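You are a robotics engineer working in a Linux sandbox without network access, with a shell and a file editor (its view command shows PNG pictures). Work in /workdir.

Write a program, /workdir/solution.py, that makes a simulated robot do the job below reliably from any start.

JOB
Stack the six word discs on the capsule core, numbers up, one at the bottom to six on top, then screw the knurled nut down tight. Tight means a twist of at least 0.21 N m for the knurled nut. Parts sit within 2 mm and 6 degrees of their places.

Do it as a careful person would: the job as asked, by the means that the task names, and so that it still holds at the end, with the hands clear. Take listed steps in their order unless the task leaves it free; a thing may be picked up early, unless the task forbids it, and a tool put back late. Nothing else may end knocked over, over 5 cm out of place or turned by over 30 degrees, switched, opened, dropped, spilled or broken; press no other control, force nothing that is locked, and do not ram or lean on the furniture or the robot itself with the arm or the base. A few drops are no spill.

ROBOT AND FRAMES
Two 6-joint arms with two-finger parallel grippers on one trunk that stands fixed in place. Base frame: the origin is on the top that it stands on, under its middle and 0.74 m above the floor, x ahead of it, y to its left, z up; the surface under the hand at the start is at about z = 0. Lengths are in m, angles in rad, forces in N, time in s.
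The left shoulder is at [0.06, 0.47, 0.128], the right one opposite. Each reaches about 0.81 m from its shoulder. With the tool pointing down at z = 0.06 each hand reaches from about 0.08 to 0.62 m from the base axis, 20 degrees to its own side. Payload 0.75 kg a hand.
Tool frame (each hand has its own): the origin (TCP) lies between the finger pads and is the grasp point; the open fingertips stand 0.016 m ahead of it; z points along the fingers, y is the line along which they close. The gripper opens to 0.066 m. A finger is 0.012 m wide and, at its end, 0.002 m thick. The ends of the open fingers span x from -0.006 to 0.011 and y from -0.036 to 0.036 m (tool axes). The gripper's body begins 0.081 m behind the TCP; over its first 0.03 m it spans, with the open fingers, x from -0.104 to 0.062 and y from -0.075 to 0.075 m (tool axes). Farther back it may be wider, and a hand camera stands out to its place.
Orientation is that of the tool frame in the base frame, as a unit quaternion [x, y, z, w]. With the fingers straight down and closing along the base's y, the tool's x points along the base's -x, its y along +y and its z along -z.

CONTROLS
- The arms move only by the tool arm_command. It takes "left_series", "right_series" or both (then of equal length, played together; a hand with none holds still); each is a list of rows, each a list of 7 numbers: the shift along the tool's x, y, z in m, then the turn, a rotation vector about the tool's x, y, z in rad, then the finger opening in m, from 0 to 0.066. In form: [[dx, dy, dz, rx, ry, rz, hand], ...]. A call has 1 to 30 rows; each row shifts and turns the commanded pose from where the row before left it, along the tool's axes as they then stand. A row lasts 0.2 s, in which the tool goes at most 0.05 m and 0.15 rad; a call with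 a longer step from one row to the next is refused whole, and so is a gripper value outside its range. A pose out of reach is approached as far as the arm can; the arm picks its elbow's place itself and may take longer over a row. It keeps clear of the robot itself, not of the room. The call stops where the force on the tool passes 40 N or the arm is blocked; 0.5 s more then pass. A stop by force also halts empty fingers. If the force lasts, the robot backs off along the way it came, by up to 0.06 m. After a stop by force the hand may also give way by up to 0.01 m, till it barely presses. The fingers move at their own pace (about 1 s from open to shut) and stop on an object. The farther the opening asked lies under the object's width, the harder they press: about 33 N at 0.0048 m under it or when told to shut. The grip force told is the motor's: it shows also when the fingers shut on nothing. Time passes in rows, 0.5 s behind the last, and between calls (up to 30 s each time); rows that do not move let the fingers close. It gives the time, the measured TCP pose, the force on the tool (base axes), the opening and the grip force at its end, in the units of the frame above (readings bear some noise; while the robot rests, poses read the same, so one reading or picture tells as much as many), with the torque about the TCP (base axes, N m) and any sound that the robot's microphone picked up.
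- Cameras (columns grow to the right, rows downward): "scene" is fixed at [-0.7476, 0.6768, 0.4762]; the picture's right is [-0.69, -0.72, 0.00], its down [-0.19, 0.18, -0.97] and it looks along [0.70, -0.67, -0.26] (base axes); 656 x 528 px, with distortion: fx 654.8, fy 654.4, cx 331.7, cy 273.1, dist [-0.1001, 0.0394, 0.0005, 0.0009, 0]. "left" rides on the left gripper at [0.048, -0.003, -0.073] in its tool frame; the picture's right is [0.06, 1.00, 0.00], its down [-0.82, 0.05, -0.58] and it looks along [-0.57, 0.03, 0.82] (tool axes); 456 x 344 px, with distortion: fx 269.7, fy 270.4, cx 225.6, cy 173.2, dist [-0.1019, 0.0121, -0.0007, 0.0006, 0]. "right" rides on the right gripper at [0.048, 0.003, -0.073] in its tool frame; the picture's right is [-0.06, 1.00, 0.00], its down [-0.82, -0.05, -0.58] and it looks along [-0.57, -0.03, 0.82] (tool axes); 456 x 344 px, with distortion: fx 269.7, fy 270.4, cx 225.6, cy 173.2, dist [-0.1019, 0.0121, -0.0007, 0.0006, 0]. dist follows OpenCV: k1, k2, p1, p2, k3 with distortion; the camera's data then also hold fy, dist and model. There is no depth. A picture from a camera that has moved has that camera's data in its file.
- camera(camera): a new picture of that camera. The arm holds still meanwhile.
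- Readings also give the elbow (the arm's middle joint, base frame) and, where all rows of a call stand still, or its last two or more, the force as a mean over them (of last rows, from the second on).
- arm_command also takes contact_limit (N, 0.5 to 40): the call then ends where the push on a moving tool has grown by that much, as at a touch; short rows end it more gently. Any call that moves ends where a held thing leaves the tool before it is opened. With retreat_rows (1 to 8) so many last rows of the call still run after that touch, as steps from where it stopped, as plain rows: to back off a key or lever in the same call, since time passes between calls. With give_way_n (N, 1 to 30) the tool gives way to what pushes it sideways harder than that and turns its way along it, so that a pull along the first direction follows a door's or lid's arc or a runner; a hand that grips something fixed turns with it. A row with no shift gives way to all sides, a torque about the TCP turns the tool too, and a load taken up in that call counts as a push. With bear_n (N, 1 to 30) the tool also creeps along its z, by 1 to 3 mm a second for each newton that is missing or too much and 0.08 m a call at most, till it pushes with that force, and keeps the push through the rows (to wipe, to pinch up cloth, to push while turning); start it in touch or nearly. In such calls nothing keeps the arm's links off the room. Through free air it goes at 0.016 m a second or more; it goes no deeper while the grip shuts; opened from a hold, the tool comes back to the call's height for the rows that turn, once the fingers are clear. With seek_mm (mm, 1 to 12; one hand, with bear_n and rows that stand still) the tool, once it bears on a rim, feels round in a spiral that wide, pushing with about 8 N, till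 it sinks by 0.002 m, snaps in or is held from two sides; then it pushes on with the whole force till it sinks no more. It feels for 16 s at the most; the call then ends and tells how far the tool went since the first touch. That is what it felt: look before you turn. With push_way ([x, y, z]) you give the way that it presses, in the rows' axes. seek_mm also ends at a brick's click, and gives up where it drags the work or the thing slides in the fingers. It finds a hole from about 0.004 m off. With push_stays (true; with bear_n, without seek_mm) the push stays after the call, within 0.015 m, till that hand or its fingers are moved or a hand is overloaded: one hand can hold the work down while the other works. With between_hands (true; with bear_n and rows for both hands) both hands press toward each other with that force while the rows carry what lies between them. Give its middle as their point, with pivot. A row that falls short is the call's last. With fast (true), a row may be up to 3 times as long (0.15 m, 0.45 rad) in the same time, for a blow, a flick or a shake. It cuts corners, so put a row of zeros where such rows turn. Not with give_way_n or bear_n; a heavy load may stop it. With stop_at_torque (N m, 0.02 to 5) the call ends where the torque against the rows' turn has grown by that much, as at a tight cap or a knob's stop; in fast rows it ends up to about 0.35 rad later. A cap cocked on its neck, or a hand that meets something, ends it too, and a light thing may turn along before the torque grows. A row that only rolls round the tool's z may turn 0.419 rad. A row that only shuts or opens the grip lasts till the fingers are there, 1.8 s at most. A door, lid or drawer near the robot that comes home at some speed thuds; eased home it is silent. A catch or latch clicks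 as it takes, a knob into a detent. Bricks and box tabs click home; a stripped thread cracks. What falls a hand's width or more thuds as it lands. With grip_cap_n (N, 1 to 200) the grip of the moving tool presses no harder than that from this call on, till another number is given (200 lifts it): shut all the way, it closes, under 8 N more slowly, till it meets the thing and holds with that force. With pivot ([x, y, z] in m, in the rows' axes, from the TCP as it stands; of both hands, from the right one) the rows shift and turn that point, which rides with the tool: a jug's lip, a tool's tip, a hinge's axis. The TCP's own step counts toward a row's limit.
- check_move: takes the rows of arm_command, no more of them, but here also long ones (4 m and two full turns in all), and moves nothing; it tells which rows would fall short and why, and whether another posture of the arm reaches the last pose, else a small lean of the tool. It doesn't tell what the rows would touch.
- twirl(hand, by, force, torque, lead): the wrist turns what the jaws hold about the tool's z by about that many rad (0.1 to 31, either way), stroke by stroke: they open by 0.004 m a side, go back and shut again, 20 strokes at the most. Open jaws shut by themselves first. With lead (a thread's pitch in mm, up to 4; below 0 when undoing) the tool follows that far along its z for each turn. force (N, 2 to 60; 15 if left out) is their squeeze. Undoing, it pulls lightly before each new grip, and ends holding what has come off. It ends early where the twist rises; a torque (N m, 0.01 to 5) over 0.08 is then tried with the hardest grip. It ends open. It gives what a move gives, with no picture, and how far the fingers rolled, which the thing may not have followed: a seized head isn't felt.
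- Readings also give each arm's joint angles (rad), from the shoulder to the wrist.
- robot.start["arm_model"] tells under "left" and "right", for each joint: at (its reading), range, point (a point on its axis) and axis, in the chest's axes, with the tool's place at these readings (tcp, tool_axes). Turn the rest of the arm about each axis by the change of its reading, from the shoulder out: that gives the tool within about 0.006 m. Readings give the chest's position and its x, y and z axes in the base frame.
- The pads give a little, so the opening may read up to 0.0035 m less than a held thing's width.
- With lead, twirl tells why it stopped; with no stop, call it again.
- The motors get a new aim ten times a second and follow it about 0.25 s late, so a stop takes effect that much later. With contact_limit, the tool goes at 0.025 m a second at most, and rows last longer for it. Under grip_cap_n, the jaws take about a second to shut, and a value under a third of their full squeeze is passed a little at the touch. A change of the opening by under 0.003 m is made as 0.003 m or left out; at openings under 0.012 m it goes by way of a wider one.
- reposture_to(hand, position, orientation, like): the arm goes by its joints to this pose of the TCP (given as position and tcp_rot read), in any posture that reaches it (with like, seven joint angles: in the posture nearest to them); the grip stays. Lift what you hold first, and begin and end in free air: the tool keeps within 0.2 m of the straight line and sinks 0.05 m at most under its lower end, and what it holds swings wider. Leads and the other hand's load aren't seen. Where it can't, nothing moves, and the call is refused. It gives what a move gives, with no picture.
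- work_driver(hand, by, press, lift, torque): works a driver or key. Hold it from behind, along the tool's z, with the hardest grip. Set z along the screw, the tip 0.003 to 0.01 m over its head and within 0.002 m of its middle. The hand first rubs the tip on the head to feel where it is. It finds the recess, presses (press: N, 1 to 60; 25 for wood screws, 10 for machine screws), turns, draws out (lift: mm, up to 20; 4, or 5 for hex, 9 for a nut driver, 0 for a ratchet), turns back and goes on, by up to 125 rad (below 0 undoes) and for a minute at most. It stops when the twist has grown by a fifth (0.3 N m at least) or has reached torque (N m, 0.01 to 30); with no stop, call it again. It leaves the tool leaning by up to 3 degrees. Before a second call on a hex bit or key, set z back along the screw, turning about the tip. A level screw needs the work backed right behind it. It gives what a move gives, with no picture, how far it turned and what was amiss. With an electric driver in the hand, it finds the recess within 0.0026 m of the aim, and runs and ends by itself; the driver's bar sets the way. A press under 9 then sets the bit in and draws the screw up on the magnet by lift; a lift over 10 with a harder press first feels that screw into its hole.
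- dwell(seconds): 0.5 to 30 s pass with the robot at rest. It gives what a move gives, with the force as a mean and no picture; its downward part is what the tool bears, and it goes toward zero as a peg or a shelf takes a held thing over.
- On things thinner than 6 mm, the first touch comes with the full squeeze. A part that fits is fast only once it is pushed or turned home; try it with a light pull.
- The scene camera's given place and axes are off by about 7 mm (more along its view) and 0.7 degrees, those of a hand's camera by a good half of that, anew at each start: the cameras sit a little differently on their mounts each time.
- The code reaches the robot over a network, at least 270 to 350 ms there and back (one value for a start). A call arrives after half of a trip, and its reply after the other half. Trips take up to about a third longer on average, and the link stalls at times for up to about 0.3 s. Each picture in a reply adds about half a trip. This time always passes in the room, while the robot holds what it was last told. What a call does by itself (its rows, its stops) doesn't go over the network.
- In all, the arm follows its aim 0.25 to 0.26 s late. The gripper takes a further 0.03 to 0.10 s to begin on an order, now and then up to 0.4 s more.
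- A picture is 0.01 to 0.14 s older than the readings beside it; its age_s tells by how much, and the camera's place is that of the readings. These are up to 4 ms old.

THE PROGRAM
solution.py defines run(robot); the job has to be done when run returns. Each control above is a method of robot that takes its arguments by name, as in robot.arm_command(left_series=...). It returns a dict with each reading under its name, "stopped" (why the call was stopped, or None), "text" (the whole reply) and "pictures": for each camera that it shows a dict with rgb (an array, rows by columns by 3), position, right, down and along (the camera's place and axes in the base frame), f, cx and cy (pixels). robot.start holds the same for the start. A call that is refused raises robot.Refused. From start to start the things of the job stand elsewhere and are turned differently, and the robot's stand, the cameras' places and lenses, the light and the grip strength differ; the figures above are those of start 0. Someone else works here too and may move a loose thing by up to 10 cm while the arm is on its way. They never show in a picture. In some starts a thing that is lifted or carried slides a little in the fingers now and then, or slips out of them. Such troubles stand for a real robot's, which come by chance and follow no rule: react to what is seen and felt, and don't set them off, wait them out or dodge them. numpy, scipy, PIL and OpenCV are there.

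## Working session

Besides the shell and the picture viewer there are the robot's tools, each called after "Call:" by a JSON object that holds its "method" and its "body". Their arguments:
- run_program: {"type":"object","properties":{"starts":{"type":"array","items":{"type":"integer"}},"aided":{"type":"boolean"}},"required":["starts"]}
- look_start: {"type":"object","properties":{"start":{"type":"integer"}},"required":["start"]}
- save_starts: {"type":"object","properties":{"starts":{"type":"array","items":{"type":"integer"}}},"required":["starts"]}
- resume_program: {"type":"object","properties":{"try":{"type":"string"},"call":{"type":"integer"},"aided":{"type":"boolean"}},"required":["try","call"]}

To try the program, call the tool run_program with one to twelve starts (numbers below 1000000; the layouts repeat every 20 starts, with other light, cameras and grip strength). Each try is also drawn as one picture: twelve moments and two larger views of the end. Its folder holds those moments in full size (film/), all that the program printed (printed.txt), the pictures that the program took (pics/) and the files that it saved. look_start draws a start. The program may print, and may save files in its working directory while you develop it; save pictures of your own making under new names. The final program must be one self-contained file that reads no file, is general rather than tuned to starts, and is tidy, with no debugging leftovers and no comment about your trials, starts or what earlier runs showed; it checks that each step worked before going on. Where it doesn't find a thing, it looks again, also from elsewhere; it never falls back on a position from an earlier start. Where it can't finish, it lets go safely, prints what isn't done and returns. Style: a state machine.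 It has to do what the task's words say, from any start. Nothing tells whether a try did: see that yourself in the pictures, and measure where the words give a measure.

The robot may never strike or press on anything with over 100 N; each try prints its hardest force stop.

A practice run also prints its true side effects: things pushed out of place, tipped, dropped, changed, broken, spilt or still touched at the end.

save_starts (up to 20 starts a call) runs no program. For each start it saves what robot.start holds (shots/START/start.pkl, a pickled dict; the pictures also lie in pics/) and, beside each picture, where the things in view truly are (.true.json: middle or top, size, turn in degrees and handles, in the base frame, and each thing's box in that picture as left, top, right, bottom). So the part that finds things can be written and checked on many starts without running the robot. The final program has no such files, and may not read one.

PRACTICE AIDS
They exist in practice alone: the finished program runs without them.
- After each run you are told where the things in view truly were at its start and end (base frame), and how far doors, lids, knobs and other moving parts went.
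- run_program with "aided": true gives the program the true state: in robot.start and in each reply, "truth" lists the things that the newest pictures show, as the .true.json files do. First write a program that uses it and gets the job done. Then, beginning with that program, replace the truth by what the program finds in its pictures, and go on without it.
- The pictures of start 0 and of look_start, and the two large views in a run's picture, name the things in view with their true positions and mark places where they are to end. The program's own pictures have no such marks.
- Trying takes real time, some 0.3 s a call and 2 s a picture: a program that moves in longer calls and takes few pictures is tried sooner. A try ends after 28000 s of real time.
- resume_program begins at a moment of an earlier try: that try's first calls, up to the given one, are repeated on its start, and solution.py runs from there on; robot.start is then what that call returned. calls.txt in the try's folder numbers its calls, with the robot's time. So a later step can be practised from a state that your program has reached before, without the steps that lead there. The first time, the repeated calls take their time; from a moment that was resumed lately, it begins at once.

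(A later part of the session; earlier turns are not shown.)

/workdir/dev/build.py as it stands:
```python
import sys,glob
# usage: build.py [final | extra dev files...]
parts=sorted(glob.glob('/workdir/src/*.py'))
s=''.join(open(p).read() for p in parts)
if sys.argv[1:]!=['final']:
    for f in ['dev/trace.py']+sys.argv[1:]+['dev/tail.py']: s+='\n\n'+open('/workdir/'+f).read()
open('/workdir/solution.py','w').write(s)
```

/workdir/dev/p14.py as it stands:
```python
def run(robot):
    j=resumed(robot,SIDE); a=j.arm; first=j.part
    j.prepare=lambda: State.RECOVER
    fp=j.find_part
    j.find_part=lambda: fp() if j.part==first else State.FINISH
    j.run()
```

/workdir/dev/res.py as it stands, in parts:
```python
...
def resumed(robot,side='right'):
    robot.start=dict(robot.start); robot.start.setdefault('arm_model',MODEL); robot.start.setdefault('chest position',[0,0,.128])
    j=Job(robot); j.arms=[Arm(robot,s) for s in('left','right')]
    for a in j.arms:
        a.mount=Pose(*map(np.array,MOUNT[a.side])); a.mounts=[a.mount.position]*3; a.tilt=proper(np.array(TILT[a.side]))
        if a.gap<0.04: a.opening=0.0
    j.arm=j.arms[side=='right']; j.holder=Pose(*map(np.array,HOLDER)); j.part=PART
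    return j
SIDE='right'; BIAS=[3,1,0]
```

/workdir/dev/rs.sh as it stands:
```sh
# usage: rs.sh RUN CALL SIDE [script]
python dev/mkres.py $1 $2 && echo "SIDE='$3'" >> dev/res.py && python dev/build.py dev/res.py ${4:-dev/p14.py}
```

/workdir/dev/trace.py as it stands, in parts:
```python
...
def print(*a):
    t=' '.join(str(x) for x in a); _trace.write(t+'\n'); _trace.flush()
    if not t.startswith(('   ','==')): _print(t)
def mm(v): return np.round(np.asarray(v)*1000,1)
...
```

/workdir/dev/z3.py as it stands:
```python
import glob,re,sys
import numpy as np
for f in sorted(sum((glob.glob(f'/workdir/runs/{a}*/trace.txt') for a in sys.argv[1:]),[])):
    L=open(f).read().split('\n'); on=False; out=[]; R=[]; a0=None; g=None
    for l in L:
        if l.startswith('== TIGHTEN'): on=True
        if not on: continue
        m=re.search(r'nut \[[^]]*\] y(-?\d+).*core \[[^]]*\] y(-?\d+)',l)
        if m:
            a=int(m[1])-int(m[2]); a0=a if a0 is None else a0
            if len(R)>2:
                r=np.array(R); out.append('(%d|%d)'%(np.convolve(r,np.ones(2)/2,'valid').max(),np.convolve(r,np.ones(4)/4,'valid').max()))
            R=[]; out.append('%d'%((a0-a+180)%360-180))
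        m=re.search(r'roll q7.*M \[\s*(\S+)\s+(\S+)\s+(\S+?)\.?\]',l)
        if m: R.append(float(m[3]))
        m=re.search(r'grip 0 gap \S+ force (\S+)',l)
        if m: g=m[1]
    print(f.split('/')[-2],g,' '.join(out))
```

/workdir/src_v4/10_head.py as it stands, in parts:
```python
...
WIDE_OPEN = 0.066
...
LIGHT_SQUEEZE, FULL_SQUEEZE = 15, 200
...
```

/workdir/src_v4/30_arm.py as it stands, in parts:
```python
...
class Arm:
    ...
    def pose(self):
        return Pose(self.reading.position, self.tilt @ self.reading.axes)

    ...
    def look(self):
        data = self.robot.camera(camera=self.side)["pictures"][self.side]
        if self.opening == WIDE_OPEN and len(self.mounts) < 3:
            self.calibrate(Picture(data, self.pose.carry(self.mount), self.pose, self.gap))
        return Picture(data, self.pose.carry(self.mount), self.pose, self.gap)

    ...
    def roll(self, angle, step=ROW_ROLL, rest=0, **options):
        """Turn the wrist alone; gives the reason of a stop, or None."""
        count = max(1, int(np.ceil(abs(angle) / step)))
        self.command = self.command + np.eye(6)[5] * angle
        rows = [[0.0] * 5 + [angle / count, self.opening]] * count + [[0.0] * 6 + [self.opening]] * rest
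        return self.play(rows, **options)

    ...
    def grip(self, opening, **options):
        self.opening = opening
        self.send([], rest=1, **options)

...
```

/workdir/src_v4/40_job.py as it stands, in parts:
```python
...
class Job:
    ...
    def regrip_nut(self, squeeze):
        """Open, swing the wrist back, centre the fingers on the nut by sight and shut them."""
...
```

```bash
cd /workdir && grep -h "Done:\|Not done" runs/05[012]*/printed.txt | sort | uniq -c; python dev/z3.py 052; cat dev/trace.py; cat dev/res.py | head -50; cat dev/mkres.py; cat runs/052_start72/calls.txt | sed -n 755,800p | cut -c1-220
```

```text
      2 Done: six discs are stacked and the nut has taken a twist of about 0.26 N m.
      1 Done: six discs are stacked and the nut has taken a twist of about 0.27 N m.
      2 Done: six discs are stacked and the nut has taken a twist of about 0.29 N m.
     10 Done: six discs are stacked and the nut has taken a twist of about 0.30 N m.
      7 Done: six discs are stacked and the nut has taken a twist of about 0.31 N m.
      2 Done: six discs are stacked and the nut has taken a twist of about 0.32 N m.
      6 Done: six discs are stacked and the nut has taken a twist of about 0.33 N m.
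      3 Done: six discs are stacked and the nut has taken a twist of about 0.34 N m.
      1 Done: six discs are stacked and the nut has taken a twist of about 0.36 N m.
      1 Not done: screwing the knurled nut down tight
      1 Not done: stacking disc 3, stacking disc 4, stacking disc 5, stacking disc 6, screwing the knurled nut down tight
052_start60 22.3 0 (28|27) 13 (36|29) 13
052_start61 None 
052_start65 33.2 0 (32|31) 7 (34|31) 10 (33|31) 12 (35|34) 13
052_start66 31.1 0 (33|32) 15 (35|27) 16
052_start67 32.6 0 (6|5) 45 -7 -63 -115 -169 139 -139 (35|32) -124 (38|34) -122
052_start68 33.4 0 (7|6) 44 -7 -62 -115 -167 141 -143 (34|32) -128 (35|28) -127
052_start69 31.8 0 (35|29) 16 (35|31) 17
052_start70 None 
052_start72 22.9 0 (13|10) 2 6 (26|25) 12 (27|25) 16 (20|19) 17 (27|27) 20 20 19 (25|24) 21 (25|24) 23 (25|24) 24 (25|23) 25 25 25 (25|24) 27 (30|27) 28 (29|27) 29 (27|26) 29
052_start73 22.2 0 (7|6) 46 -5 -58 -118 -176 130 23 (31|29) 38 (28|25) 40 (24|22) 42 (30|30) 45
052_start75 32.1 0 (35|34) 12 (36|31) 15
052_start78 33.3 0 (8|7) 45 -7 -65 -121 -174 136 173 (30|30) -175 (35|31) -171
import pickle, traceback, time as _time
np.set_printoptions(precision=1, suppress=True, linewidth=220)
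LOG=[]; CALLS=[0]; TRUTH={}; VERBOSE=[True]; LAST={}
_print=print; _trace=open('trace.txt','w')
def print(*a):
    t=' '.join(str(x) for x in a); _trace.write(t+'\n'); _trace.flush()
    if not t.startswith(('   ','==')): _print(t)
def mm(v): return np.round(np.asarray(v)*1000,1)
def deg(R): return np.round(np.degrees(turn_vector(R)),1)
class Spy:
    def __init__(s,robot): s._r=robot; s.start=robot.start; s.Refused=robot.Refused; LOG.append(('start',robot.start)); TRUTH['now']=robot.start.get('truth')
    def __getattr__(s,name):
        f=getattr(s._r,name)
        def call(**k):
            r=f(**k); CALLS[0]+=1; LAST['time']=r.get('time',LAST.get('time'))
            if name=='camera': TRUTH['now']=r.get('truth'); LAST['pic']=r['pictures']
            else: LOG.append((name,k,r,CALLS[0]))
            if r.get('stopped') or name not in('camera','arm_command') or any(w in r['text'] for w in('sound','heard','reach')):
                print('   !![%d] %s:'%(CALLS[0],name),r.get('stopped'),{a:b for a,b in r.items() if not a.startswith(('left_','right_','chest','stopped')) and a not in('text','pictures','truth') and 'joints allow' not in a})
            return r
        return call

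_look=Arm.look
def look(self):
    p=_look(self); p.call=CALLS[0]
    LOG.append(('look',self.side,LAST['pic'][self.side],[(q.position,q.axes) for q in(p.camera,p.tool)],p.gap,TRUTH['now'],CALLS[0]))
    return p
Arm.look=look
_glide=Arm.glide
def glide(self,goals,pace,**o):
    s=_glide(self,goals,pace,**o); g=goals[-1]
    if VERBOSE[0]: print('   [%d] %s -> %s err %s %s F %s gap %.1f'%(CALLS[0],self.side[0],mm(g.position),mm(self.pose.position-g.position),deg(self.pose.axes@g.axes.T),self.force,self.gap*1000))
    return s
Arm.glide=glide
def show(tag,f,frame=None):
    p=f.pose if frame is None else frame.relative(f.pose)
    print('   [%d] %s s%.2f v%.2f %s axis %s'%(CALLS[0],tag,f.support,f.visible,mm(p.position),np.round(np.degrees(p.axes[:2,2]),1)))
def pp(p): return '%s ax %s'%(mm(p.position),np.round(np.degrees(p.axes[:2,2]),1))
def truth():
    return ' | '.join('%s %s y%.0f t%s'%(t['name'].split()[1][:4],(np.array(t['centre'])*1000).round().astype(int),t['yaw'],t['tilt']) for t in TRUTH['now'] or [] if t['name'] in('knurled nut','capsule core') or (t['name']=='word disc' and t['centre'][2]>0.0365))
def hook(cls,name,before=None,after=None):
    f=getattr(cls,name)
    def g(self,*a,**k):
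        if before: before(self,*a)
        r=f(self,*a,**k)
        if after: after(self,r,*a)
        return r
    setattr(cls,name,g)
def spyfn(name):
    f=globals()[name]
    def g(*a,**k):
        r=f(*a,**k); LAST[name]=r; LAST[name+' args']=a; return r
    globals()[name]=g
for _n in('fit_part','fit_held','fit_holder','find_holder','read_face','fit_fingers'): spyfn(_n)
def say(s): print('   [%d] %s'%(CALLS[0],s))
def sv(f): return 's%.2f v%.2f'%(f.support,f.visible)
for _s in State:
    if hasattr(Job,_s.name.lower()):
        hook(Job,_s.name.lower(),before=lambda j,_n=_s.name: (print('== %s part %d [%d] t %s cpu %.0f'%(_n,j.part,CALLS[0],LAST.get('time'),_time.process_time())),LOG.append(('state',_n,j.part,CALLS[0],j.holder and (j.holder.position,j.holder.axes)))))
hook(Arm,'calibrate',after=lambda a,r,p: say('%s mount %s n%d'%(a.side,mm(a.mount.position),len(a.mounts))))
hook(Arm,'settle',after=lambda a,r,p,*_: say('settle %s miss %s F %s'%(r,mm(a.pose.position-p),a.force)))
hook(Arm,'grip',after=lambda a,r,o: say('grip %.0f gap %.1f force %s at %s'%(o*1000,a.gap*1000,[x for x in LOG if x[0]=='arm_command'][-1][2][a.side+'_grasp_force'],mm(a.pose.position))))
hook(Arm,'roll',after=lambda a,r,*_: say('roll q7 %.3f lead %.3f at %s F %s M %s'%(a.angles[5],a.command[5]-a.angles[5],mm(a.pose.position),a.force,np.round(a.moment*100))))
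hook(Job,'thread_disc',after=lambda j,r: say('LEARN [0 0 0] %s -> aim [0 0 0]'%(r==State.INSPECT)))
hook(Job,'note',after=lambda j,r,p: say('note '+' '.join('%d%s%s'%(s.part,'?' if s.overturned else '',mm(s.pose.position).round().astype(int)) for s in r)))
hook(Job,'free_yaw',after=lambda j,r,p,h: say('yaw %.0f crowding %s'%(np.degrees(r),[round(100*crowding(p,j.target.place(-UP*j.shape.height),y)) for y in -j.arm.outward*np.radians(np.arange(-40,140,10))])))
for _n in('find_offered','fit_offered'):
    def _w(p,s,e,_f=globals()[_n],_n=_n):
        f=_f(p,s,e); say('%s %s expected %s now %s'%(_n,sv(f),pp(p.tool.relative(e)),pp(p.tool.relative(f.pose)))); return f
    globals()[_n]=_w
hook(Job,'realign',before=lambda j,r: say('realign '+r))
hook(Job,'pick',before=lambda j: say('arm %s lean %.2f target %s'%(j.arm.side,j.lean,mm(j.target.position))))
hook(Job,'view_core',after=lambda j,r: say('holder %s %s tilt %s'%(sv(LAST['find_holder']),pp(LAST['find_holder'].pose),deg(j.arm.tilt))))
hook(Job,'recognise',after=lambda j,r,p: say('recognised '+pp(j.target)+' overturned %s'%j.overturned))
hook(Job,'track_target',after=lambda j,r,*a: say('target %s %s tool %s'%(sv(LAST['fit_part']),pp(j.target),pp(a[0].tool.relative(j.target)))))
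hook(Job,'track_held',after=lambda j,r,*a: say('held %s %s'%(sv(LAST['fit_held']),pp(j.held))))
hook(Job,'track_holder',after=lambda j,r,*a: say('holder %s %s'%(sv(LAST['fit_holder']),pp(j.holder))))
hook(Job,'off_tip',after=lambda j,r: say('    e %s F %s'%(mm(r),j.arm.force)))
hook(Job,'nut_on_core',after=lambda j,r,p: say('nut %s printed %s in holder %s  %s'%(sv(LAST['fit_part']),LAST['read_face'].printed,r and mm(r.position-j.holder.position),truth())))
hook(Job,'inspect',after=lambda j,r: say('inspected %s top %s %s'%(sv(LAST['fit_part']),mm(LAST['fit_part'].pose.position-j.holder.position),LAST['read_face'].printed)))
hook(Job,'plumb',before=lambda j,p: LAST.update(t0=j.arm.tilt),after=lambda j,r,p: j.part>3 and say('plumb disc %s holder %s change %s tilt %s'%(sv(LAST['fit_part']),sv(LAST['fit_holder']),deg(j.arm.tilt@LAST['t0'].T),deg(j.arm.tilt))))
hook(Arm,'bend_wrist',after=lambda a,r,g,b: say('bent %s q %s err %s %s'%(a.side,np.round(a.angles*57.3),mm(a.pose.position-g.position),deg(a.pose.axes@g.axes.T))))
hook(Job,'tighten',after=lambda j,r: say('twists %s'%np.round(np.array(j.twists)*100)))
MODEL={'left': {'at': [0.69499, 0.06912, 0.0, 1.42628, 0.00017, 1.66173, 0.69063], 'range': [[-3.05433, 3.05433], [-1.81514, 1.22173], [0.0, 0.0], [0.03491, 3.10669], [-3.05433, 3.05433], [-1.8326, 2.19911], [-3.05433, 3.05433]], 'point': [[0.06, 0.47, -0.048], [0.06, 0.47, 0.0], [0.06, 0.47, 0.0], [0.1216, 0.4187, 0.2952], [0.2747, 0.291, 0.3103], [0.3513, 0.2271, 0.3178], [0.3501, 0.2282, 0.2131]], 'axis': [[0.0, 0.0, -1.0], [0.6403, 0.7681, 0.0], [0.0, 0.0, 0.0], [0.6403, 0.7681, 0.0], [-0.7659, 0.6385, -0.0753], [0.6403, 0.7681, -0.0001], [0.012, -0.0099, 0.9999]], 'slides': [False, False, False, False, False, False, False], 'tcp': [0.349, 0.2291, 0.1181], 'tool_axes':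 [[-0.9999, 0.0034, 0.0113], [0.0036, 0.9999, 0.0098], [-0.0112, 0.0099, -0.9999]]}, 'right': {'at': [0.94073, 0.46705, 0.0, 0.93235, 0.00105, 1.75877, 0.93532], 'range': [[-3.05433, 3.05433], [-1.81514, 1.22173], [0.0, 0.0], [0.03491, 3.10669], [-3.05433, 3.05433], [-1.8326, 2.19911], [-3.05433, 3.05433]], 'point': [[0.06, -0.47, -0.048], [0.06, -0.47, 0.0], [0.06, -0.47, 0.0], [0.1709, -0.3179, 0.2411], [0.287, -0.1586, 0.2752], [0.3451, -0.079, 0.2922], [0.344, -0.0804, 0.1875]], 'axis': [[0.0, 0.0, 1.0], [-0.808, 0.5892, 0.0], [0.0, 0.0, 0.0], [-0.808, 0.5892, 0.0], [0.5806, 0.7962, 0.1704], [-0.8081, 0.589, 0.001], [-0.0107, -0.013, -0.9999]], 'slides': [False, False, False, False, False, False, False], 'tcp': [0.343, -0.0816, 0.0925], 'tool_axes': [[-0.9999, -0.0048, 0.0099], [-0.0049, 0.9999, -0.0129], [-0.0099, -0.013, -0.9999]]}}
HOLDER=([0.286984522928858, -0.05105165046419957, 0.001728071223075552],[[0.9994526797976013, 0.03308082292501517, -2.8667108488640566e-19], [-0.033080822925015414, 0.9994526797976006, -9.039476371698202e-18], [2.876223706750461e-17, -4.2400501042603185e-17, 1.0000000000000007]])
PART=7
MOUNT={}; TILT={}
MOUNT['left']=([0.04921781829343661, -0.005308725174207854, -0.07227380944475621],[[0.05884504879986998, -0.8177797883548031, -0.5725150460818599], [0.9982671250393644, 0.04825490275127269, 0.03367805555711697], [8.542472662013461e-05, -0.5735047359166613, 0.8192022403434812]])
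TILT['left']=[[0.9999423035961656, 0.00014599098098219825, -0.01074095737945932], [4.956540585839803e-05, 0.9998342906290316, 0.0182040881565535], [0.010741835134856237, -0.018203570226043582, 0.9997765965499301]]
MOUNT['right']=([0.05258599771482565, 0.0005510953013719795, -0.07871574059439188],[[-0.06014648490544134, -0.8162114978295751, -0.5746139496778006], [0.9981894773242369, -0.049417462646878886, -0.03428821582865182], [-0.00040952739517060574, -0.5756359137478715, 0.8177060150756915]])
TILT['right']=[[0.9999994219352513, 0.00023668998165937247, -0.001048859864818416], [-0.0002635332191148221, 0.9996705139166396, -0.025666985718704505], [0.00104243916171055, 0.02566724729094144, 0.9996699984180282]]

def resumed(robot,side='right'):
    robot.start=dict(robot.start); robot.start.setdefault('arm_model',MODEL); robot.start.setdefault('chest position',[0,0,.128])
    j=Job(robot); j.arms=[Arm(robot,s) for s in('left','right')]
    for a in j.arms:
        a.mount=Pose(*map(np.array,MOUNT[a.side])); a.mounts=[a.mount.position]*3; a.tilt=proper(np.array(TILT[a.side]))
        if a.gap<0.04: a.opening=0.0
    j.arm=j.arms[side=='right']; j.holder=Pose(*map(np.array,HOLDER)); j.part=PART
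    return j
SIDE='right'; BIAS=[3,1,0]
# usage: mkres.py RUN CALL  -> dev/res.py with the state needed to resume
import sys,pickle,numpy as np
from scipy.spatial.transform import Rotation
run,call=sys.argv[1],int(sys.argv[2])
L=pickle.load(open(f'/workdir/runs/{run}/log.pkl','rb'))
st=L[0][1]
hold=[x for x in L if x[0]=='state' and x[3]<=call and x[4]][-1]
out=f"MODEL={st['arm_model']!r}\nHOLDER=({hold[4][0].tolist()},{hold[4][1].tolist()})\nPART={hold[2]}\nMOUNT={{}}; TILT={{}}\n"
last=st; got={}
for x in L:
    if x[0] in('arm_command','reposture_to','dwell'): last=x[2]
    if x[0]=='look' and x[-1]<=call: got[x[1]]=(x,last)
for s,(l,r) in got.items():
    (cp,ca),(tp,ta)=l[3]
    out+=f"MOUNT['{s}']=({((cp-tp)@ta).tolist()},{(ta.T@ca).tolist()})\nTILT['{s}']={(ta@Rotation.from_quat(r[s+'_tcp_rot']).as_matrix().T).tolist()}\n"
out+='''
def resumed(robot,side='right'):
    robot.start=dict(robot.start); robot.start.setdefault('arm_model',MODEL); robot.start.setdefault('chest position',[0,0,.128])
    j=Job(robot); j.arms=[Arm(robot,s) for s in('left','right')]
    for a in j.arms:
        a.mount=Pose(*map(np.array,MOUNT[a.side])); a.mounts=[a.mount.position]*3; a.tilt=proper(np.array(TILT[a.side]))
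        if a.gap<0.04: a.opening=0.0
    j.arm=j.arms[side=='right']; j.holder=Pose(*map(np.array,HOLDER)); j.part=PART
    return j
'''
open('/workdir/dev/res.py','w').write(out)
755 1150.3 s arm_command
756 1151.8 s arm_command
757 1153.2 s arm_command
758 1154.6 s arm_command
759 1156.1 s arm_command
760 1157.5 s arm_command
761 1159.2 s arm_command
762 1164.6 s arm_command
763 1165.0 s camera
764 1166.4 s arm_command
765 1169.8 s arm_command
```

```bash
cd /workdir && grep -n "^== " runs/052_start73/trace.txt | tail -32; awk '/== TIGHTEN/{n++} n>=2' runs/052_start73/trace.txt | cut -c1-200 | head -120
```

```text
348:== THREAD_DISC part 5 [242] t 330.4 cpu 28
362:== INSPECT part 5 [252] t 341.4 cpu 28
367:== FIND_PART part 6 [254] t 344.1 cpu 29
369:== PICK part 6 [254] t 344.1 cpu 29
381:== CARRY part 6 [262] t 355.3 cpu 30
385:== ALIGN part 6 [264] t 359.6 cpu 30
401:== THREAD_DISC part 6 [274] t 369.7 cpu 30
417:== INSPECT part 6 [286] t 382.9 cpu 30
422:== FIND_PART part 7 [288] t 385.4 cpu 30
424:== PICK part 7 [288] t 385.4 cpu 30
437:== CARRY part 7 [303] t 405.0 cpu 32
441:== RECOVER part 7 [306] t 409.7 cpu 32
445:== INSPECT part 7 [309] t 414.6 cpu 32
452:== FIND_PART part 7 [311] t 417.4 cpu 33
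466:== PICK part 7 [318] t 434.2 cpu 37
479:== CARRY part 7 [330] t 451.7 cpu 38
483:== ALIGN part 7 [332] t 455.8 cpu 38
499:== SEAT_NUT part 7 [342] t 466.0 cpu 38
520:== RUN_DOWN part 7 [357] t 484.1 cpu 38
531:== TIGHTEN part 7 [364] t 497.8 cpu 39
569:== RUN_DOWN part 7 [399] t 546.3 cpu 39
579:== RUN_DOWN part 7 [414] t 567.2 cpu 39
588:== RUN_DOWN part 7 [422] t 585.2 cpu 40
597:== RUN_DOWN part 7 [432] t 605.1 cpu 40
606:== RUN_DOWN part 7 [438] t 620.9 cpu 40
615:== RUN_DOWN part 7 [443] t 635.9 cpu 40
625:== TIGHTEN part 7 [448] t 649.9 cpu 41
654:== TIGHTEN part 7 [472] t 685.3 cpu 41
689:== TIGHTEN part 7 [509] t 734.0 cpu 41
728:== TIGHTEN part 7 [554] t 792.7 cpu 42
763:== INSPECT part 7 [586] t 837.0 cpu 42
769:== FINISH part 7 [588] t 842.4 cpu 42
== TIGHTEN part 7 [448] t 649.9 cpu 41
   [449] grip 66 gap 66.0 force 0.0 at [280.5  52.1  63.3]
   [449] settle True miss [ 0.3 -0.1 -0.1] F [1.3 1.6 1. ]
   [450] roll q7 -2.702 lead 0.014 at [281.6  51.2  62. ] F [1.8 3.4 0.2] M [ 9. -7. -1.]
   [451] holder s0.77 v0.79 [282.2  52.8   2.6] ax [0. 0.]
   [451] nut s0.92 v1.00 printed False in holder [ 0.9 -1.5 53.9]  disc [285  50  38] y-170 t0 | nut [285  50  47] y-87 t0 | core [285  50  28] y-88 t0
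   [451] settle True miss [-0.8  0.5 -1.1] F [1.8 3.4 0.2]
   [452] grip 0 gap 26.8 force 22.1 at [282.2  51.   62. ]
   [453] roll q7 -2.679 lead 0.022 at [281.7  50.2  63.4] F [ -5.1 -11.8  -0.6] M [25. -7. -4.]
   [454] roll q7 -2.654 lead 0.026 at [282.3  50.9  62.1] F [ 5.4 10.3  3. ] M [-24.   9.   4.]
   [455] roll q7 -2.634 lead 0.036 at [282.1  50.7  62.3] F [ -4.3 -10.7  -0.6] M [30. -3. 14.]
   [456] roll q7 -2.609 lead 0.041 at [282.2  50.8  62.2] F [3.6 8.9 2.6] M [-29.   1.  16.]
   [457] roll q7 -2.578 lead 0.041 at [282.3  50.8  62.2] F [-2.7 -6.1 -0.3] M [ 17. -20.  18.]
   [458] roll q7 -2.541 lead 0.033 at [282.1  50.8  62.2] F [2.2 4.2 1. ] M [-17.  13.  19.]
   [459] roll q7 -2.523 lead 0.045 at [282.2  50.8  62.2] F [-2.8 -5.7 -0.4] M [ 19. -23.  19.]
   [460] roll q7 -2.497 lead 0.049 at [282.3  50.7  62.2] F [-1.7 -5.5 -0.3] M [ 16. -22.  22.]
   [461] roll q7 -2.465 lead 0.048 at [282.2  50.8  62.2] F [-3.6 -6.9 -0.1] M [ 16. -22.  25.]
   [462] roll q7 -2.437 lead 0.050 at [282.2  50.8  62.2] F [-2.6 -5.4 -0.3] M [ 17. -23.  29.]
   [463] roll q7 -2.411 lead 0.054 at [282.3  50.8  62.3] F [-1.8 -5.   0.2] M [ 14. -23.  28.]
   [464] roll q7 -2.383 lead 0.056 at [282.5  50.9  62.3] F [-1.4 -3.1 -0.7] M [  8. -17.  27.]
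   [465] roll q7 -2.349 lead 0.052 at [282.6  51.   62.3] F [-1.5 -2.6  0.6] M [ -4. -10.  28.]
   [466] roll q7 -2.321 lead 0.054 at [282.8  51.   62.3] F [-1.  -2.9 -0.3] M [-1. -8. 30.]
   [467] roll q7 -2.291 lead 0.054 at [283.1  51.   62.2] F [4.1 6.7 1.8] M [-20.  -3.  24.]
   [468] roll q7 -2.262 lead 0.054 at [283.4  51.   62.2] F [ 2.8  5.9 -0.1] M [-23.  -5.  31.]
   [469] roll q7 -2.229 lead 0.051 at [283.7  51.4  62.4] F [3.3 6.3 1.4] M [-20.  -1.  32.]
   [470] roll q7 -2.197 lead 0.049 at [284.1  51.5  62.4] F [ 4.6 10.4  2.5] M [-25.  -2.  28.]
   [471] roll q7 -2.161 lead 0.043 at [284.5  51.4  62.3] F [5.2 9.7 2. ] M [-26.   0.  24.]
   [472] roll q7 -2.129 lead 0.041 at [284.9  51.3  62.3] F [1.9 4.  0.6] M [ 4. -1. 20.]
   [472] twists [26.]
== TIGHTEN part 7 [472] t 685.3 cpu 41
   [473] grip 66 gap 66.0 force 0.0 at [284.2  50.7  62.1]
   [473] settle True miss [-0.7 -0.6 -0.2] F [-0.7 -1.4 -0.2]
   [474] roll q7 -2.688 lead 0.007 at [284.1  50.3  62.1] F [ 1.5  3.6 -0.4] M [-14.   6.   3.]
   [475] holder s0.87 v0.81 [282.4  53.2   2.7] ax [0. 0.]
   [475] nut s0.94 v1.00 printed False in holder [-1.5 -2.4 50.4]  disc [285  50  38] y-175 t0 | nut [285  50  47] y-106 t0 | core [285  50  28] y-92 t0
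   [483] settle False miss [-0.2 -0.9  1.1] F [-2.6 -5.6 -3.3]
   [483] settle True miss [-0.2 -0.9  1.1] F [-2.6 -5.6 -3.3]
   [484] grip 0 gap 27.1 force 22.3 at [280.3  49.1  64.8]
   [485] roll q7 -2.681 lead 0.030 at [280.4  49.1  64.9] F [3.  7.4 0.8] M [-17.   7.  11.]
   [486] roll q7 -2.659 lead 0.038 at [280.5  49.3  64.9] F [ 3.7  9.1 -0.4] M [-19.   9.  18.]
   [487] roll q7 -2.630 lead 0.039 at [280.7  49.6  64.9] F [ 5.5 12.6  0.5] M [-22.  11.  15.]
   [488] roll q7 -2.591 lead 0.030 at [280.3  49.2  65. ] F [-2.7 -4.7  0.2] M [ 20. -12.  10.]
   [489] roll q7 -2.567 lead 0.035 at [280.4  49.4  65.1] F [4.  8.3 0.3] M [-17.  12.  16.]
   [490] roll q7 -2.529 lead 0.028 at [279.9  48.9  65.3] F [-1.  -1.7  0.4] M [-6. -2. 13.]
   [491] roll q7 -2.504 lead 0.033 at [280.   49.1  65.4] F [ 0.7  1.4 -0.4] M [-20.  11.   9.]
   [492] roll q7 -2.476 lead 0.035 at [280.2  49.4  65.5] F [2.3 5.7 0.1] M [-19.   9.  14.]
   [493] roll q7 -2.445 lead 0.034 at [279.8  49.1  65.6] F [-3.4 -5.5 -0.3] M [ 21. -11.  11.]
   [494] roll q7 -2.419 lead 0.037 at [280.   49.3  65.7] F [ 1.9  6.2 -0.2] M [-22.  11.  16.]
   [495] roll q7 -2.388 lead 0.037 at [280.1  49.5  65.8] F [-1.8 -2.6  0.3] M [ 19. -17.  15.]
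   [496] roll q7 -2.365 lead 0.044 at [279.9  49.4  65.9] F [-1.9 -2.7  0.3] M [ 11. -18.  22.]
   [497] roll q7 -2.341 lead 0.049 at [279.7  49.3  66. ] F [-0.7 -2.2 -0.1] M [  9. -13.  23.]
   [498] roll q7 -2.310 lead 0.049 at [279.8  49.8  66. ] F [3.1 6.8 0.3] M [-23.  11.  27.]
   [499] roll q7 -2.281 lead 0.050 at [279.6  49.7  66. ] F [-0.9 -1.5 -0.1] M [ 12. -10.  30.]
   [500] roll q7 -2.245 lead 0.043 at [279.1  49.3  66.3] F [-4.9 -8.  -2.7] M [ 21. -11.  18.]
   [501] roll q7 -2.212 lead 0.041 at [279.3  49.7  66.4] F [3.4 7.7 0. ] M [-28.   8.  18.]
   [502] roll q7 -2.185 lead 0.044 at [279.1  49.6  66.5] F [-0.6 -1.   0.6] M [ 0.  8. 20.]
   [503] roll q7 -2.153 lead 0.042 at [278.8  49.7  66.6] F [ 4.7  9.6 -0.1] M [-29.  12.  23.]
   [504] roll q7 -2.122 lead 0.041 at [278.2  49.6  66.9] F [-3.4 -7.8 -6.6] M [ 19. -14.  21.]
   [505] roll q7 -2.093 lead 0.042 at [278.3  49.8  67.1] F [4.1 8.1 0.5] M [-29.   7.  19.]
   [506] roll q7 -2.064 lead 0.043 at [278.4  50.   67.1] F [-1.6 -6.7 -5.1] M [ 20. -16.  17.]
   [507] roll q7 -2.026 lead 0.034 at [278.3  50.1  67.3] F [-3.3 -7.7 -6.7] M [ 19. -14.  12.]
   [508] roll q7 -1.990 lead 0.029 at [278.3  50.3  67.2] F [-4.4 -7.7 -6.4] M [ 17. -12.  11.]
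   [509] roll q7 -1.971 lead 0.040 at [278.   50.3  67.4] F [-3.2 -6.2 -5. ] M [ 17. -12.  12.]
   [509] twists [26. 24.]
== TIGHTEN part 7 [509] t 734.0 cpu 41
   [510] grip 66 gap 66.0 force 0.0 at [280.6  48.6  68.1]
   [510] settle True miss [ 2.6 -1.7  0.7] F [-2.7 -5.8 -2.3]
   [511] roll q7 -2.684 lead 0.003 at [281.1  49.   68.1] F [-2.6 -6.1 -2.7] M [15. -1. -6.]
   [512] holder s0.82 v0.79 [282.   52.6   2.8] ax [0. 0.]
   [512] nut s0.92 v1.00 printed False in holder [ 0.6 -0.9 54.9]  disc [285  50  38] y-173 t0 | nut [285  50  47] y-106 t0 | core [285  50  28] y-90 t0
   [520] settle False miss [1.  1.8 3.8] F [2.7 6.3 2.8]
   [524] settle True miss [-0.6 -1.2  3. ] F [-3.1 -4.3 -2.8]
   [525] grip 0 gap 27.1 force 22.7 at [281.3  50.3  66.5]
   [526] roll q7 -2.674 lead 0.026 at [281.3  50.3  66.5] F [ 6.5 12.7  3.7] M [-25.   8.   6.]
   [527] roll q7 -2.649 lead 0.031 at [281.1  49.9  66.7] F [-2.1 -6.9  0. ] M [ 18. -16.   9.]
   [528] roll q7 -2.622 lead 0.035 at [281.4  50.2  66.7] F [2.9 5.6 0.2] M [-22.  14.  18.]
   [529] roll q7 -2.598 lead 0.040 at [281.2  50.1  66.8] F [-1.1 -4.1  0.1] M [ 16. -13.  19.]
   [530] roll q7 -2.563 lead 0.035 at [280.8  49.8  66.8] F [-3.4 -9.   0.3] M [ 16. -10.  11.]
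   [531] roll q7 -2.535 lead 0.038 at [281.2  50.   66.9] F [ 2.7  5.3 -0.2] M [-22.   8.  11.]
   [532] roll q7 -2.502 lead 0.035 at [281.   49.9  66.9] F [4.2 8.  1.6] M [-25.   9.  11.]
   [533] roll q7 -2.474 lead 0.036 at [280.8  49.7  67. ] F [-4.2 -9.4  0.1] M [ 15. -12.  12.]
   [534] roll q7 -2.443 lead 0.035 at [281.1  50.1  67.1] F [4.5 8.4 1.4] M [-22.   9.  12.]
   [535] roll q7 -2.413 lead 0.035 at [280.8  49.8  67.2] F [-3.  -6.1  0.6] M [ 12. -10.  10.]
   [536] roll q7 -2.383 lead 0.035 at [281.1  50.2  67.2] F [3.7 9.  1.3] M [-22.  11.  13.]
   [537] roll q7 -2.358 lead 0.041 at [281.   50.2  67.2] F [-0.6  0.  -0.2] M [ 11. -10.  16.]
   [538] roll q7 -2.328 lead 0.040 at [280.8  50.1  67.3] F [0.  0.7 0.5] M [ 6. -4. 22.]
   [539] roll q7 -2.305 lead 0.047 at [280.5  50.4  67.3] F [-2.4 -5.  -0.2] M [ 16. -15.  22.]
   [540] roll q7 -2.271 lead 0.043 at [280.3  50.4  67.4] F [-4.  -9.4 -0.5] M [21. -7. 26.]
   [541] roll q7 -2.245 lead 0.047 at [280.6  50.7  67.4] F [ 5.  12.4  3.4] M [-26.  12.  19.]
   [542] roll q7 -2.212 lead 0.044 at [280.6  50.7  67.4] F [0.2 0.1 0.6] M [ 13. -13.  24.]
   [543] roll q7 -2.185 lead 0.048 at [280.2  50.6  67.5] F [-2.1 -5.8 -0.3] M [ 17. -14.  19.]
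   [544] roll q7 -2.149 lead 0.041 at [279.8  50.2  67.5] F [-3.5 -8.4  0.9] M [ 15. -13.  18.]
   [545] roll q7 -2.123 lead 0.045 at [280.1  50.5  67.5] F [ 1.8  4.1 -0.4] M [-28.   8.  23.]
   [546] roll q7 -2.084 lead 0.037 at [279.6  50.4  67.6] F [-2.8 -9.1 -0.4] M [ 18. -15.  22.]
   [547] roll q7 -2.056 lead 0.038 at [279.6  50.4  67.7] F [ -5.  -12.8  -0.5] M [ 19. -17.  20.]
   [548] roll q7 -2.022 lead 0.034 at [279.9  50.7  67.9] F [2.5 6.  1.3] M [-30.  10.  13.]
   [549] roll q7 -1.994 lead 0.036 at [279.7  50.6  68. ] F [ -6.5 -13.1  -1.8] M [ 22. -13.  13.]
   [550] roll q7 -1.960 lead 0.032 at [279.5  50.6  68.3] F [ -5.1 -13.1   0.2] M [ 16. -12.  16.]
   [551] roll q7 -1.931 lead 0.033 at [280.   50.9  68.3] F [-0.5 -1.2  0.4] M [ 8. -9. 12.]
   [552] roll q7 -1.905 lead 0.037 at [279.9  51.   68.4] F [-1.8 -3.9 -0.1] M [ 10. -11.  10.]
   [553] roll q7 -1.862 lead 0.025 at [279.7  51.1  68.4] F [-1.4 -3.6  1.4] M [10. -7.  7.]
   [554] roll q7 -1.835 lead 0.028 at [279.1  51.1  68.5] F [-4.6 -7.8 -5.1] M [30.  0.  3.]
   [554] twists [26. 24. 19.]
== TIGHTEN part 7 [554] t 792.7 cpu 42
   [555] grip 66 gap 65.7 force 0.0 at [279.4  51.6  66.5]
   [555] settle True miss [ 0.3  0.5 -2. ] F [2.5 5.1 0.5]
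   [556] roll q7 -2.694 lead 0.009 at [279.8  51.2  68.3] F [ 0.8  1.9 -0.2] M [-7.  9.  6.]
   [557] holder s0.79 v0.79 [281.8  52.7   2.6] ax [0. 0.]
   [557] nut s0.93 v1.00 printed False in holder [ 1.1 -1.  54.9]  disc [285  50  38] y-175 t0 | nut [285  50  47] y-109 t0 | core [285  50  28] y-91 t0
   [559] settle True miss [-0.3  0.6  0.3] F [3.8 9.  1.9]
   [560] grip 0 gap 27.1 force 22.2 at [282.5  51.3  63. ]
   [561] roll q7 -2.682 lead 0.022 at [282.4  51.1  63.1] F [ 0.3 -0.5  0. ] M [16. -7.  4.]
   [562] roll q7 -2.672 lead 0.042 at [282.4  51.1  63.1] F [ 1.  -0.4  0.2] M [23. -5. 20.]
   [563] roll q7 -2.641 lead 0.040 at [282.3  51.   63. ] F [1.  0.1 0.2] M [23. -8. 20.]
   [564] roll q7 -2.603 lead 0.032 at [282.2  50.5  63.1] F [-1.6 -6.  -2.7] M [ 23. -11.  13.]
   [565] roll q7 -2.573 lead 0.033 at [282.4  50.8  62.9] F [ 5.6 12.   6.2] M [-30.  -1.  20.]
   [566] roll q7 -2.544 lead 0.034 at [282.2  50.6  63. ] F [ 0.1 -0.4 -0.3] M [ -3. -16.  15.]
   [567] roll q7 -2.506 lead 0.025 at [281.7  50.3  63. ] F [-0.2  0.  -0.1] M [-11.  12.  11.]
   [568] roll q7 -2.484 lead 0.033 at [282.   50.6  63. ] F [3.  6.9 2.9] M [-31.  -3.  10.]
   [569] roll q7 -2.449 lead 0.028 at [281.8  50.5  63.1] F [3.1 7.3 4. ] M [-36.   1.  10.]
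```

```bash
cd /workdir && cat > dev/p19.py <<'EOF'
def yawnow(a):
    a.look()
    T={t['name']:t for t in TRUTH['now']}
    return T['knurled nut']['yaw'],T['capsule core']['yaw']
def run(robot):
    global SCREWING_HEIGHT
    j=resumed(robot,SIDE); a=j.arm
    a.look(); print([t for t in TRUTH['now'] if t['name'] in('knurled nut','capsule core')])
    for H in (0.056,0.056,0.058,0.060):
        SCREWING_HEIGHT=H
        try: j.regrip_nut(FULL_SQUEEZE)
        except Trouble as t: print(t); continue
        out=[]
        for k in range(24):
            a.roll(0.03,rest=2); m=a.moment[2]
            if k%2: 
                n,c=yawnow(a); out.append('%d(%.1f)'%(m*100,c-n))
            else: out.append('%d'%(m*100))
        print('H',H,'z',mm(a.pose.position),' '.join(out))
    a.grip(WIDE_OPEN)
EOF
grep -n "arm left\|arm right" runs/052_start73/trace.txt | tail -1; sh dev/rs.sh 052_start73 451 left dev/p19.py
```

```text
465:   [318] arm right lean 0.04 target [167.1 -78.3  18.5]
```

```bash
cd /workdir && sh dev/rs.sh 052_start73 451 right dev/p19.py
```

```text
(no output)
```

Call:
{"method": "resume_program", "body": {"try": "052_start73", "call": 451, "aided": true}}

```text
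start 73: the program ran to its end; ended at 860 s after 187 calls; force stops 0; side effects: none; picture: runs/053_start73/film.png
truly, at the start (base frame, m): word disc middle [0.144, 0.131, 0.019], turned -72.0 degrees; word disc middle [0.206, 0.073, 0.019], turned -90.0 degrees; word disc middle [0.142, 0.19, 0.019], turned -81.0 degrees; word disc middle [0.202, 0.193, 0.019], turned -108.0 degrees; word disc middle [0.146, 0.071, 0.019], turned -63.0 degrees; word disc middle [0.204, 0.133, 0.019], turned -99.0 degrees; knurled nut middle [0.173, -0.083, 0.007], turned -179.0 degrees; capsule core middle [0.285, 0.05, 0.028], turned -90.0 degrees; capsule leaflet middle [0.476, -0.021, 0.133], turned -87.0 degrees; disc stand middle [0.174, 0.132, 0.01], turned -88.0 degrees
truly, at the end (base frame, m): word disc middle [0.285, 0.05, 0.024], turned -98.0 degrees; word disc middle [0.285, 0.05, 0.026], turned -118.0 degrees; word disc middle [0.285, 0.05, 0.029], turned -114.0 degrees; word disc middle [0.285, 0.05, 0.032], turned -144.0 degrees; word disc middle [0.285, 0.05, 0.035], turned -114.0 degrees; word disc middle [0.285, 0.05, 0.038], turned -175.0 degrees; knurled nut middle [0.285, 0.05, 0.047], turned -107.0 degrees; capsule core middle [0.285, 0.05, 0.028], turned -91.0 degrees; disc stand middle [0.174, 0.131, 0.01], turned -88.0 degrees; capsule leaflet middle [0.476, -0.021, 0.133], turned -87.0 degrees
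[{'name': 'knurled nut', 'centre': [0.285, 0.05, 0.047], 'size': [0.028, 0.028, 0.014], 'yaw': -87.0, 'tilt': 0, 'foot_top_z': [0.04, 0.054]}, {'name': 'capsule core', 'centre': [0.285, 0.05, 0.028], 'size': [0.027, 0.031, 0.04], 'yaw': -88.0, 'tilt': 0, 'foot_top_z': [0.008, 0.048]}]
H 0.056 z [282.   50.5  56.8] 20 12(-1.0) 13 7(-1.0) 12 10(-1.0) 11 11(-1.0) 15 17(-1.0) -3 9(-1.0) 7 8(-1.0) 14 22(-2.0) 21 34(-2.0) 33 15(-1.0) 7 4(-1.0) 11 11(-1.0)
H 0.056 z [283.1  50.6  56.8] 21 34(-2.0) 27 22(-2.0) 21 18(-2.0) 15 2(-2.0) 0 1(-2.0) 1 3(-1.0) 6 10(-2.0) 19 24(-1.0) 28 32(-2.0) 23 15(-1.0) 14 11(-1.0) 9 9(-2.0)
H 0.058 z [280.3  50.6  59. ] 23 25(-2.0) 13 15(2.0) 20 21(6.0) 21 27(7.0) 34 34(9.0) 36 32(10.0) 27 25(10.0) 22 24(11.0) 18 17(12.0) 23 16(12.0) 15 9(12.0) 9 11(12.0)
H 0.06 z [278.1  50.3  61. ] 6 12(13.0) 12 11(13.0) 9 8(13.0) 11 11(13.0) 18 22(12.0) 25 27(13.0) 27 32(13.0) 25 23(14.0) 25 26(14.0) 16 20(14.0) 19 16(16.0) 10 8(15.0)
```

```bash
cd /workdir && grep -v "roll q7" runs/053_start73/trace.txt | cut -c1-220; grep "roll q7" runs/053_start73/trace.txt | sed -n 1,30p
```

```text
[{'name': 'knurled nut', 'centre': [0.285, 0.05, 0.047], 'size': [0.028, 0.028, 0.014], 'yaw': -87.0, 'tilt': 0, 'foot_top_z': [0.04, 0.054]}, {'name': 'capsule core', 'centre': [0.285, 0.05, 0.028], 'size': [0.027, 0.03
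   [4] grip 66 gap 66.0 force 0.0 at [281.4  51.1  62.2]
   [4] settle True miss [ 0.  -0.1  0.1] F [1.6 1.4 0.2]
   [6] holder s0.78 v0.79 [282.1  52.8   2.8] ax [0. 0.]
   [6] nut s0.95 v1.00 printed False in holder [ 0.5 -1.3 53.2]  disc [285  50  38] y-170 t0 | nut [285  50  47] y-87 t0 | core [285  50  28] y-88 t0
   [8] settle True miss [-0.4  0.2 -1.3] F [3.6 8.2 1.9]
   [9] grip 0 gap 28.3 force 22.3 at [282.2  50.   56.7]
H 0.056 z [282.   50.5  56.8] 20 12(-1.0) 13 7(-1.0) 12 10(-1.0) 11 11(-1.0) 15 17(-1.0) -3 9(-1.0) 7 8(-1.0) 14 22(-2.0) 21 34(-2.0) 33 15(-1.0) 7 4(-1.0) 11 11(-1.0)
   [46] grip 66 gap 65.8 force 0.0 at [281.5  49.7  57.3]
   [46] settle True miss [-0.5 -0.8  0.5] F [ -3.8 -10.3  -1.8]
   [48] holder s0.79 v0.79 [282.3  52.6   2.8] ax [0. 0.]
   [48] nut s0.94 v1.00 printed False in holder [ 1.1 -1.  54.8]  disc [285  50  38] y-174 t0 | nut [285  50  47] y-90 t0 | core [285  50  28] y-92 t0
   [48] settle True miss [-1.  -0.1 -1.7] F [0.5 0.5 0.3]
   [49] grip 0 gap 28.3 force 21.8 at [282.4  50.1  56.6]
H 0.056 z [283.1  50.6  56.8] 21 34(-2.0) 27 22(-2.0) 21 18(-2.0) 15 2(-2.0) 0 1(-2.0) 1 3(-1.0) 6 10(-2.0) 19 24(-1.0) 28 32(-2.0) 23 15(-1.0) 14 11(-1.0) 9 9(-2.0)
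   [86] grip 66 gap 65.8 force 0.1 at [282.7  49.9  56.7]
   [86] settle True miss [-0.4 -0.7 -0.1] F [-1.  -3.4 -1.4]
   [88] holder s0.83 v0.79 [282.2  52.8   2.7] ax [0. 0.]
   [88] nut s0.94 v1.00 printed False in holder [ 0.  -1.7 52.6]  disc [286  50  38] y-174 t0 | nut [285  50  47] y-90 t0 | core [285  50  28] y-92 t0
   [96] settle False miss [-0.3  0.7  4.1] F [-3.1 -6.8 -1.3]
   [103] settle True miss [-0.1 -0.5 -2.8] F [3.8 9.9 2.4]
   [104] grip 0 gap 28.1 force 21.9 at [282.   49.7  57.7]
H 0.058 z [280.3  50.6  59. ] 23 25(-2.0) 13 15(2.0) 20 21(6.0) 21 27(7.0) 34 34(9.0) 36 32(10.0) 27 25(10.0) 22 24(11.0) 18 17(12.0) 23 16(12.0) 15 9(12.0) 9 11(12.0)
   [141] grip 66 gap 65.8 force 0.1 at [281.9  49.8  59.1]
   [141] settle True miss [ 1.6 -0.8  0.1] F [-1.8 -5.  -1.6]
   [143] holder s0.80 v0.79 [282.2  52.6   3. ] ax [0. 0.]
   [143] nut s0.95 v1.00 printed False in holder [ 0.4 -1.5 53.4]  disc [285  50  38] y-173 t0 | nut [285  50  47] y-102 t0 | core [285  50  28] y-90 t0
   [149] settle True miss [ 0.3 -0.1 -1.5] F [4.8 8.6 1.7]
   [150] grip 0 gap 27.1 force 21.9 at [282.2  50.5  61. ]
H 0.06 z [278.1  50.3  61. ] 6 12(13.0) 12 11(13.0) 9 8(13.0) 11 11(13.0) 18 22(12.0) 25 27(13.0) 27 32(13.0) 25 23(14.0) 25 26(14.0) 16 20(14.0) 19 16(16.0) 10 8(15.0)
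   [187] grip 66 gap 66.0 force 0.0 at [278.4  50.1  61. ]
   [5] roll q7 -2.702 lead 0.002 at [281.5  51.1  62.2] F [ 0.2  1.7 -0.5] M [ 3. -5. -1.]
   [10] roll q7 -2.704 lead 0.033 at [282.1  50.   56.8] F [-0.7 -4.1 -1.1] M [ 13. -20.  20.]
   [11] roll q7 -2.656 lead 0.015 at [281.5  49.5  57. ] F [-3.8 -9.1  0.2] M [23. -8. 12.]
   [13] roll q7 -2.628 lead 0.016 at [281.8  50.   57.1] F [1.7 4.6 1.9] M [-22.   0.  13.]
   [14] roll q7 -2.594 lead 0.012 at [281.5  49.7  57.1] F [-3.5 -8.9 -0.1] M [ 22. -10.   7.]
   [16] roll q7 -2.572 lead 0.021 at [282.   50.1  56.5] F [ -4.2 -11.3   0.4] M [26. -7. 12.]
   [17] roll q7 -2.537 lead 0.015 at [281.7  50.   56.5] F [3.7 7.5 3.1] M [-22.  11.  10.]
   [19] roll q7 -2.507 lead 0.016 at [281.6  50.   56.5] F [ 0.2  0.  -0.4] M [  5. -10.  11.]
   [20] roll q7 -2.476 lead 0.015 at [281.9  50.3  56.4] F [ 4.7 10.3  2.9] M [-23.  11.  11.]
   [22] roll q7 -2.455 lead 0.024 at [281.8  50.2  56.4] F [1.4 2.8 1.9] M [-10.  -7.  15.]
   [23] roll q7 -2.420 lead 0.019 at [281.5  50.1  56.4] F [-2.7 -4.8 -0.1] M [16. -5. 17.]
   [25] roll q7 -2.379 lead 0.008 at [280.8  49.8  56.4] F [1.1 2.7 2.3] M [-21.  12.  -3.]
   [26] roll q7 -2.357 lead 0.016 at [280.9  50.   56.4] F [0.3 2.7 1.3] M [-19.  10.   9.]
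   [28] roll q7 -2.326 lead 0.015 at [280.5  49.7  56.4] F [-4.6 -8.3 -0.8] M [ 14. -15.   7.]
   [29] roll q7 -2.293 lead 0.012 at [280.3  49.8  56.4] F [0.4 1.7 0.6] M [-12.   5.   8.]
   [31] roll q7 -2.272 lead 0.020 at [280.3  50.   56.3] F [2.9 8.  7.4] M [-33.  -3.  14.]
   [32] roll q7 -2.253 lead 0.031 at [280.3  49.9  56.2] F [-2.5 -5.4  0.1] M [ 11. -18.  22.]
   [34] roll q7 -2.222 lead 0.031 at [280.1  49.8  56.1] F [-3.6 -9.2 -0.8] M [25. -9. 21.]
   [35] roll q7 -2.201 lead 0.040 at [279.9  49.9  56.1] F [-1.7 -4.1  0.8] M [ 1.  5. 34.]
   [37] roll q7 -2.174 lead 0.043 at [279.8  49.9  56.2] F [ -5.2 -10.7   1.1] M [ 15. -14.  33.]
   [38] roll q7 -2.122 lead 0.021 at [280.5  50.3  56.2] F [ -5.  -12.   -0.4] M [24. -8. 15.]
   [40] roll q7 -2.088 lead 0.017 at [280.9  50.4  56.3] F [ 4.5 11.4  5.4] M [-31.   4.   7.]
   [41] roll q7 -2.051 lead 0.009 at [281.4  50.5  56.3] F [3.5 8.6 3. ] M [-22.  13.   4.]
   [43] roll q7 -2.029 lead 0.018 at [281.7  50.6  56.7] F [-2.5 -6.2 -0.3] M [29. -1. 11.]
   [44] roll q7 -1.997 lead 0.016 at [282.   50.5  56.8] F [-1.8 -5.8  0.2] M [23. -3. 11.]
   [47] roll q7 -2.694 lead -0.007 at [281.7  50.8  57.1] F [0.5 0.5 0.3] M [-7. -6. -3.]
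   [50] roll q7 -2.694 lead 0.024 at [282.5  50.4  56.5] F [4.5 8.  3.6] M [-23.  12.  21.]
   [51] roll q7 -2.683 lead 0.043 at [282.5  50.4  56.5] F [3.7 7.6 1. ] M [-22.  -6.  34.]
   [53] roll q7 -2.644 lead 0.034 at [283.   50.7  56.4] F [4.3 9.6 3.2] M [-23.  -4.  27.]
   [54] roll q7 -2.606 lead 0.026 at [283.3  51.   56.5] F [4.7 8.9 3. ] M [-28.  -3.  22.]
```

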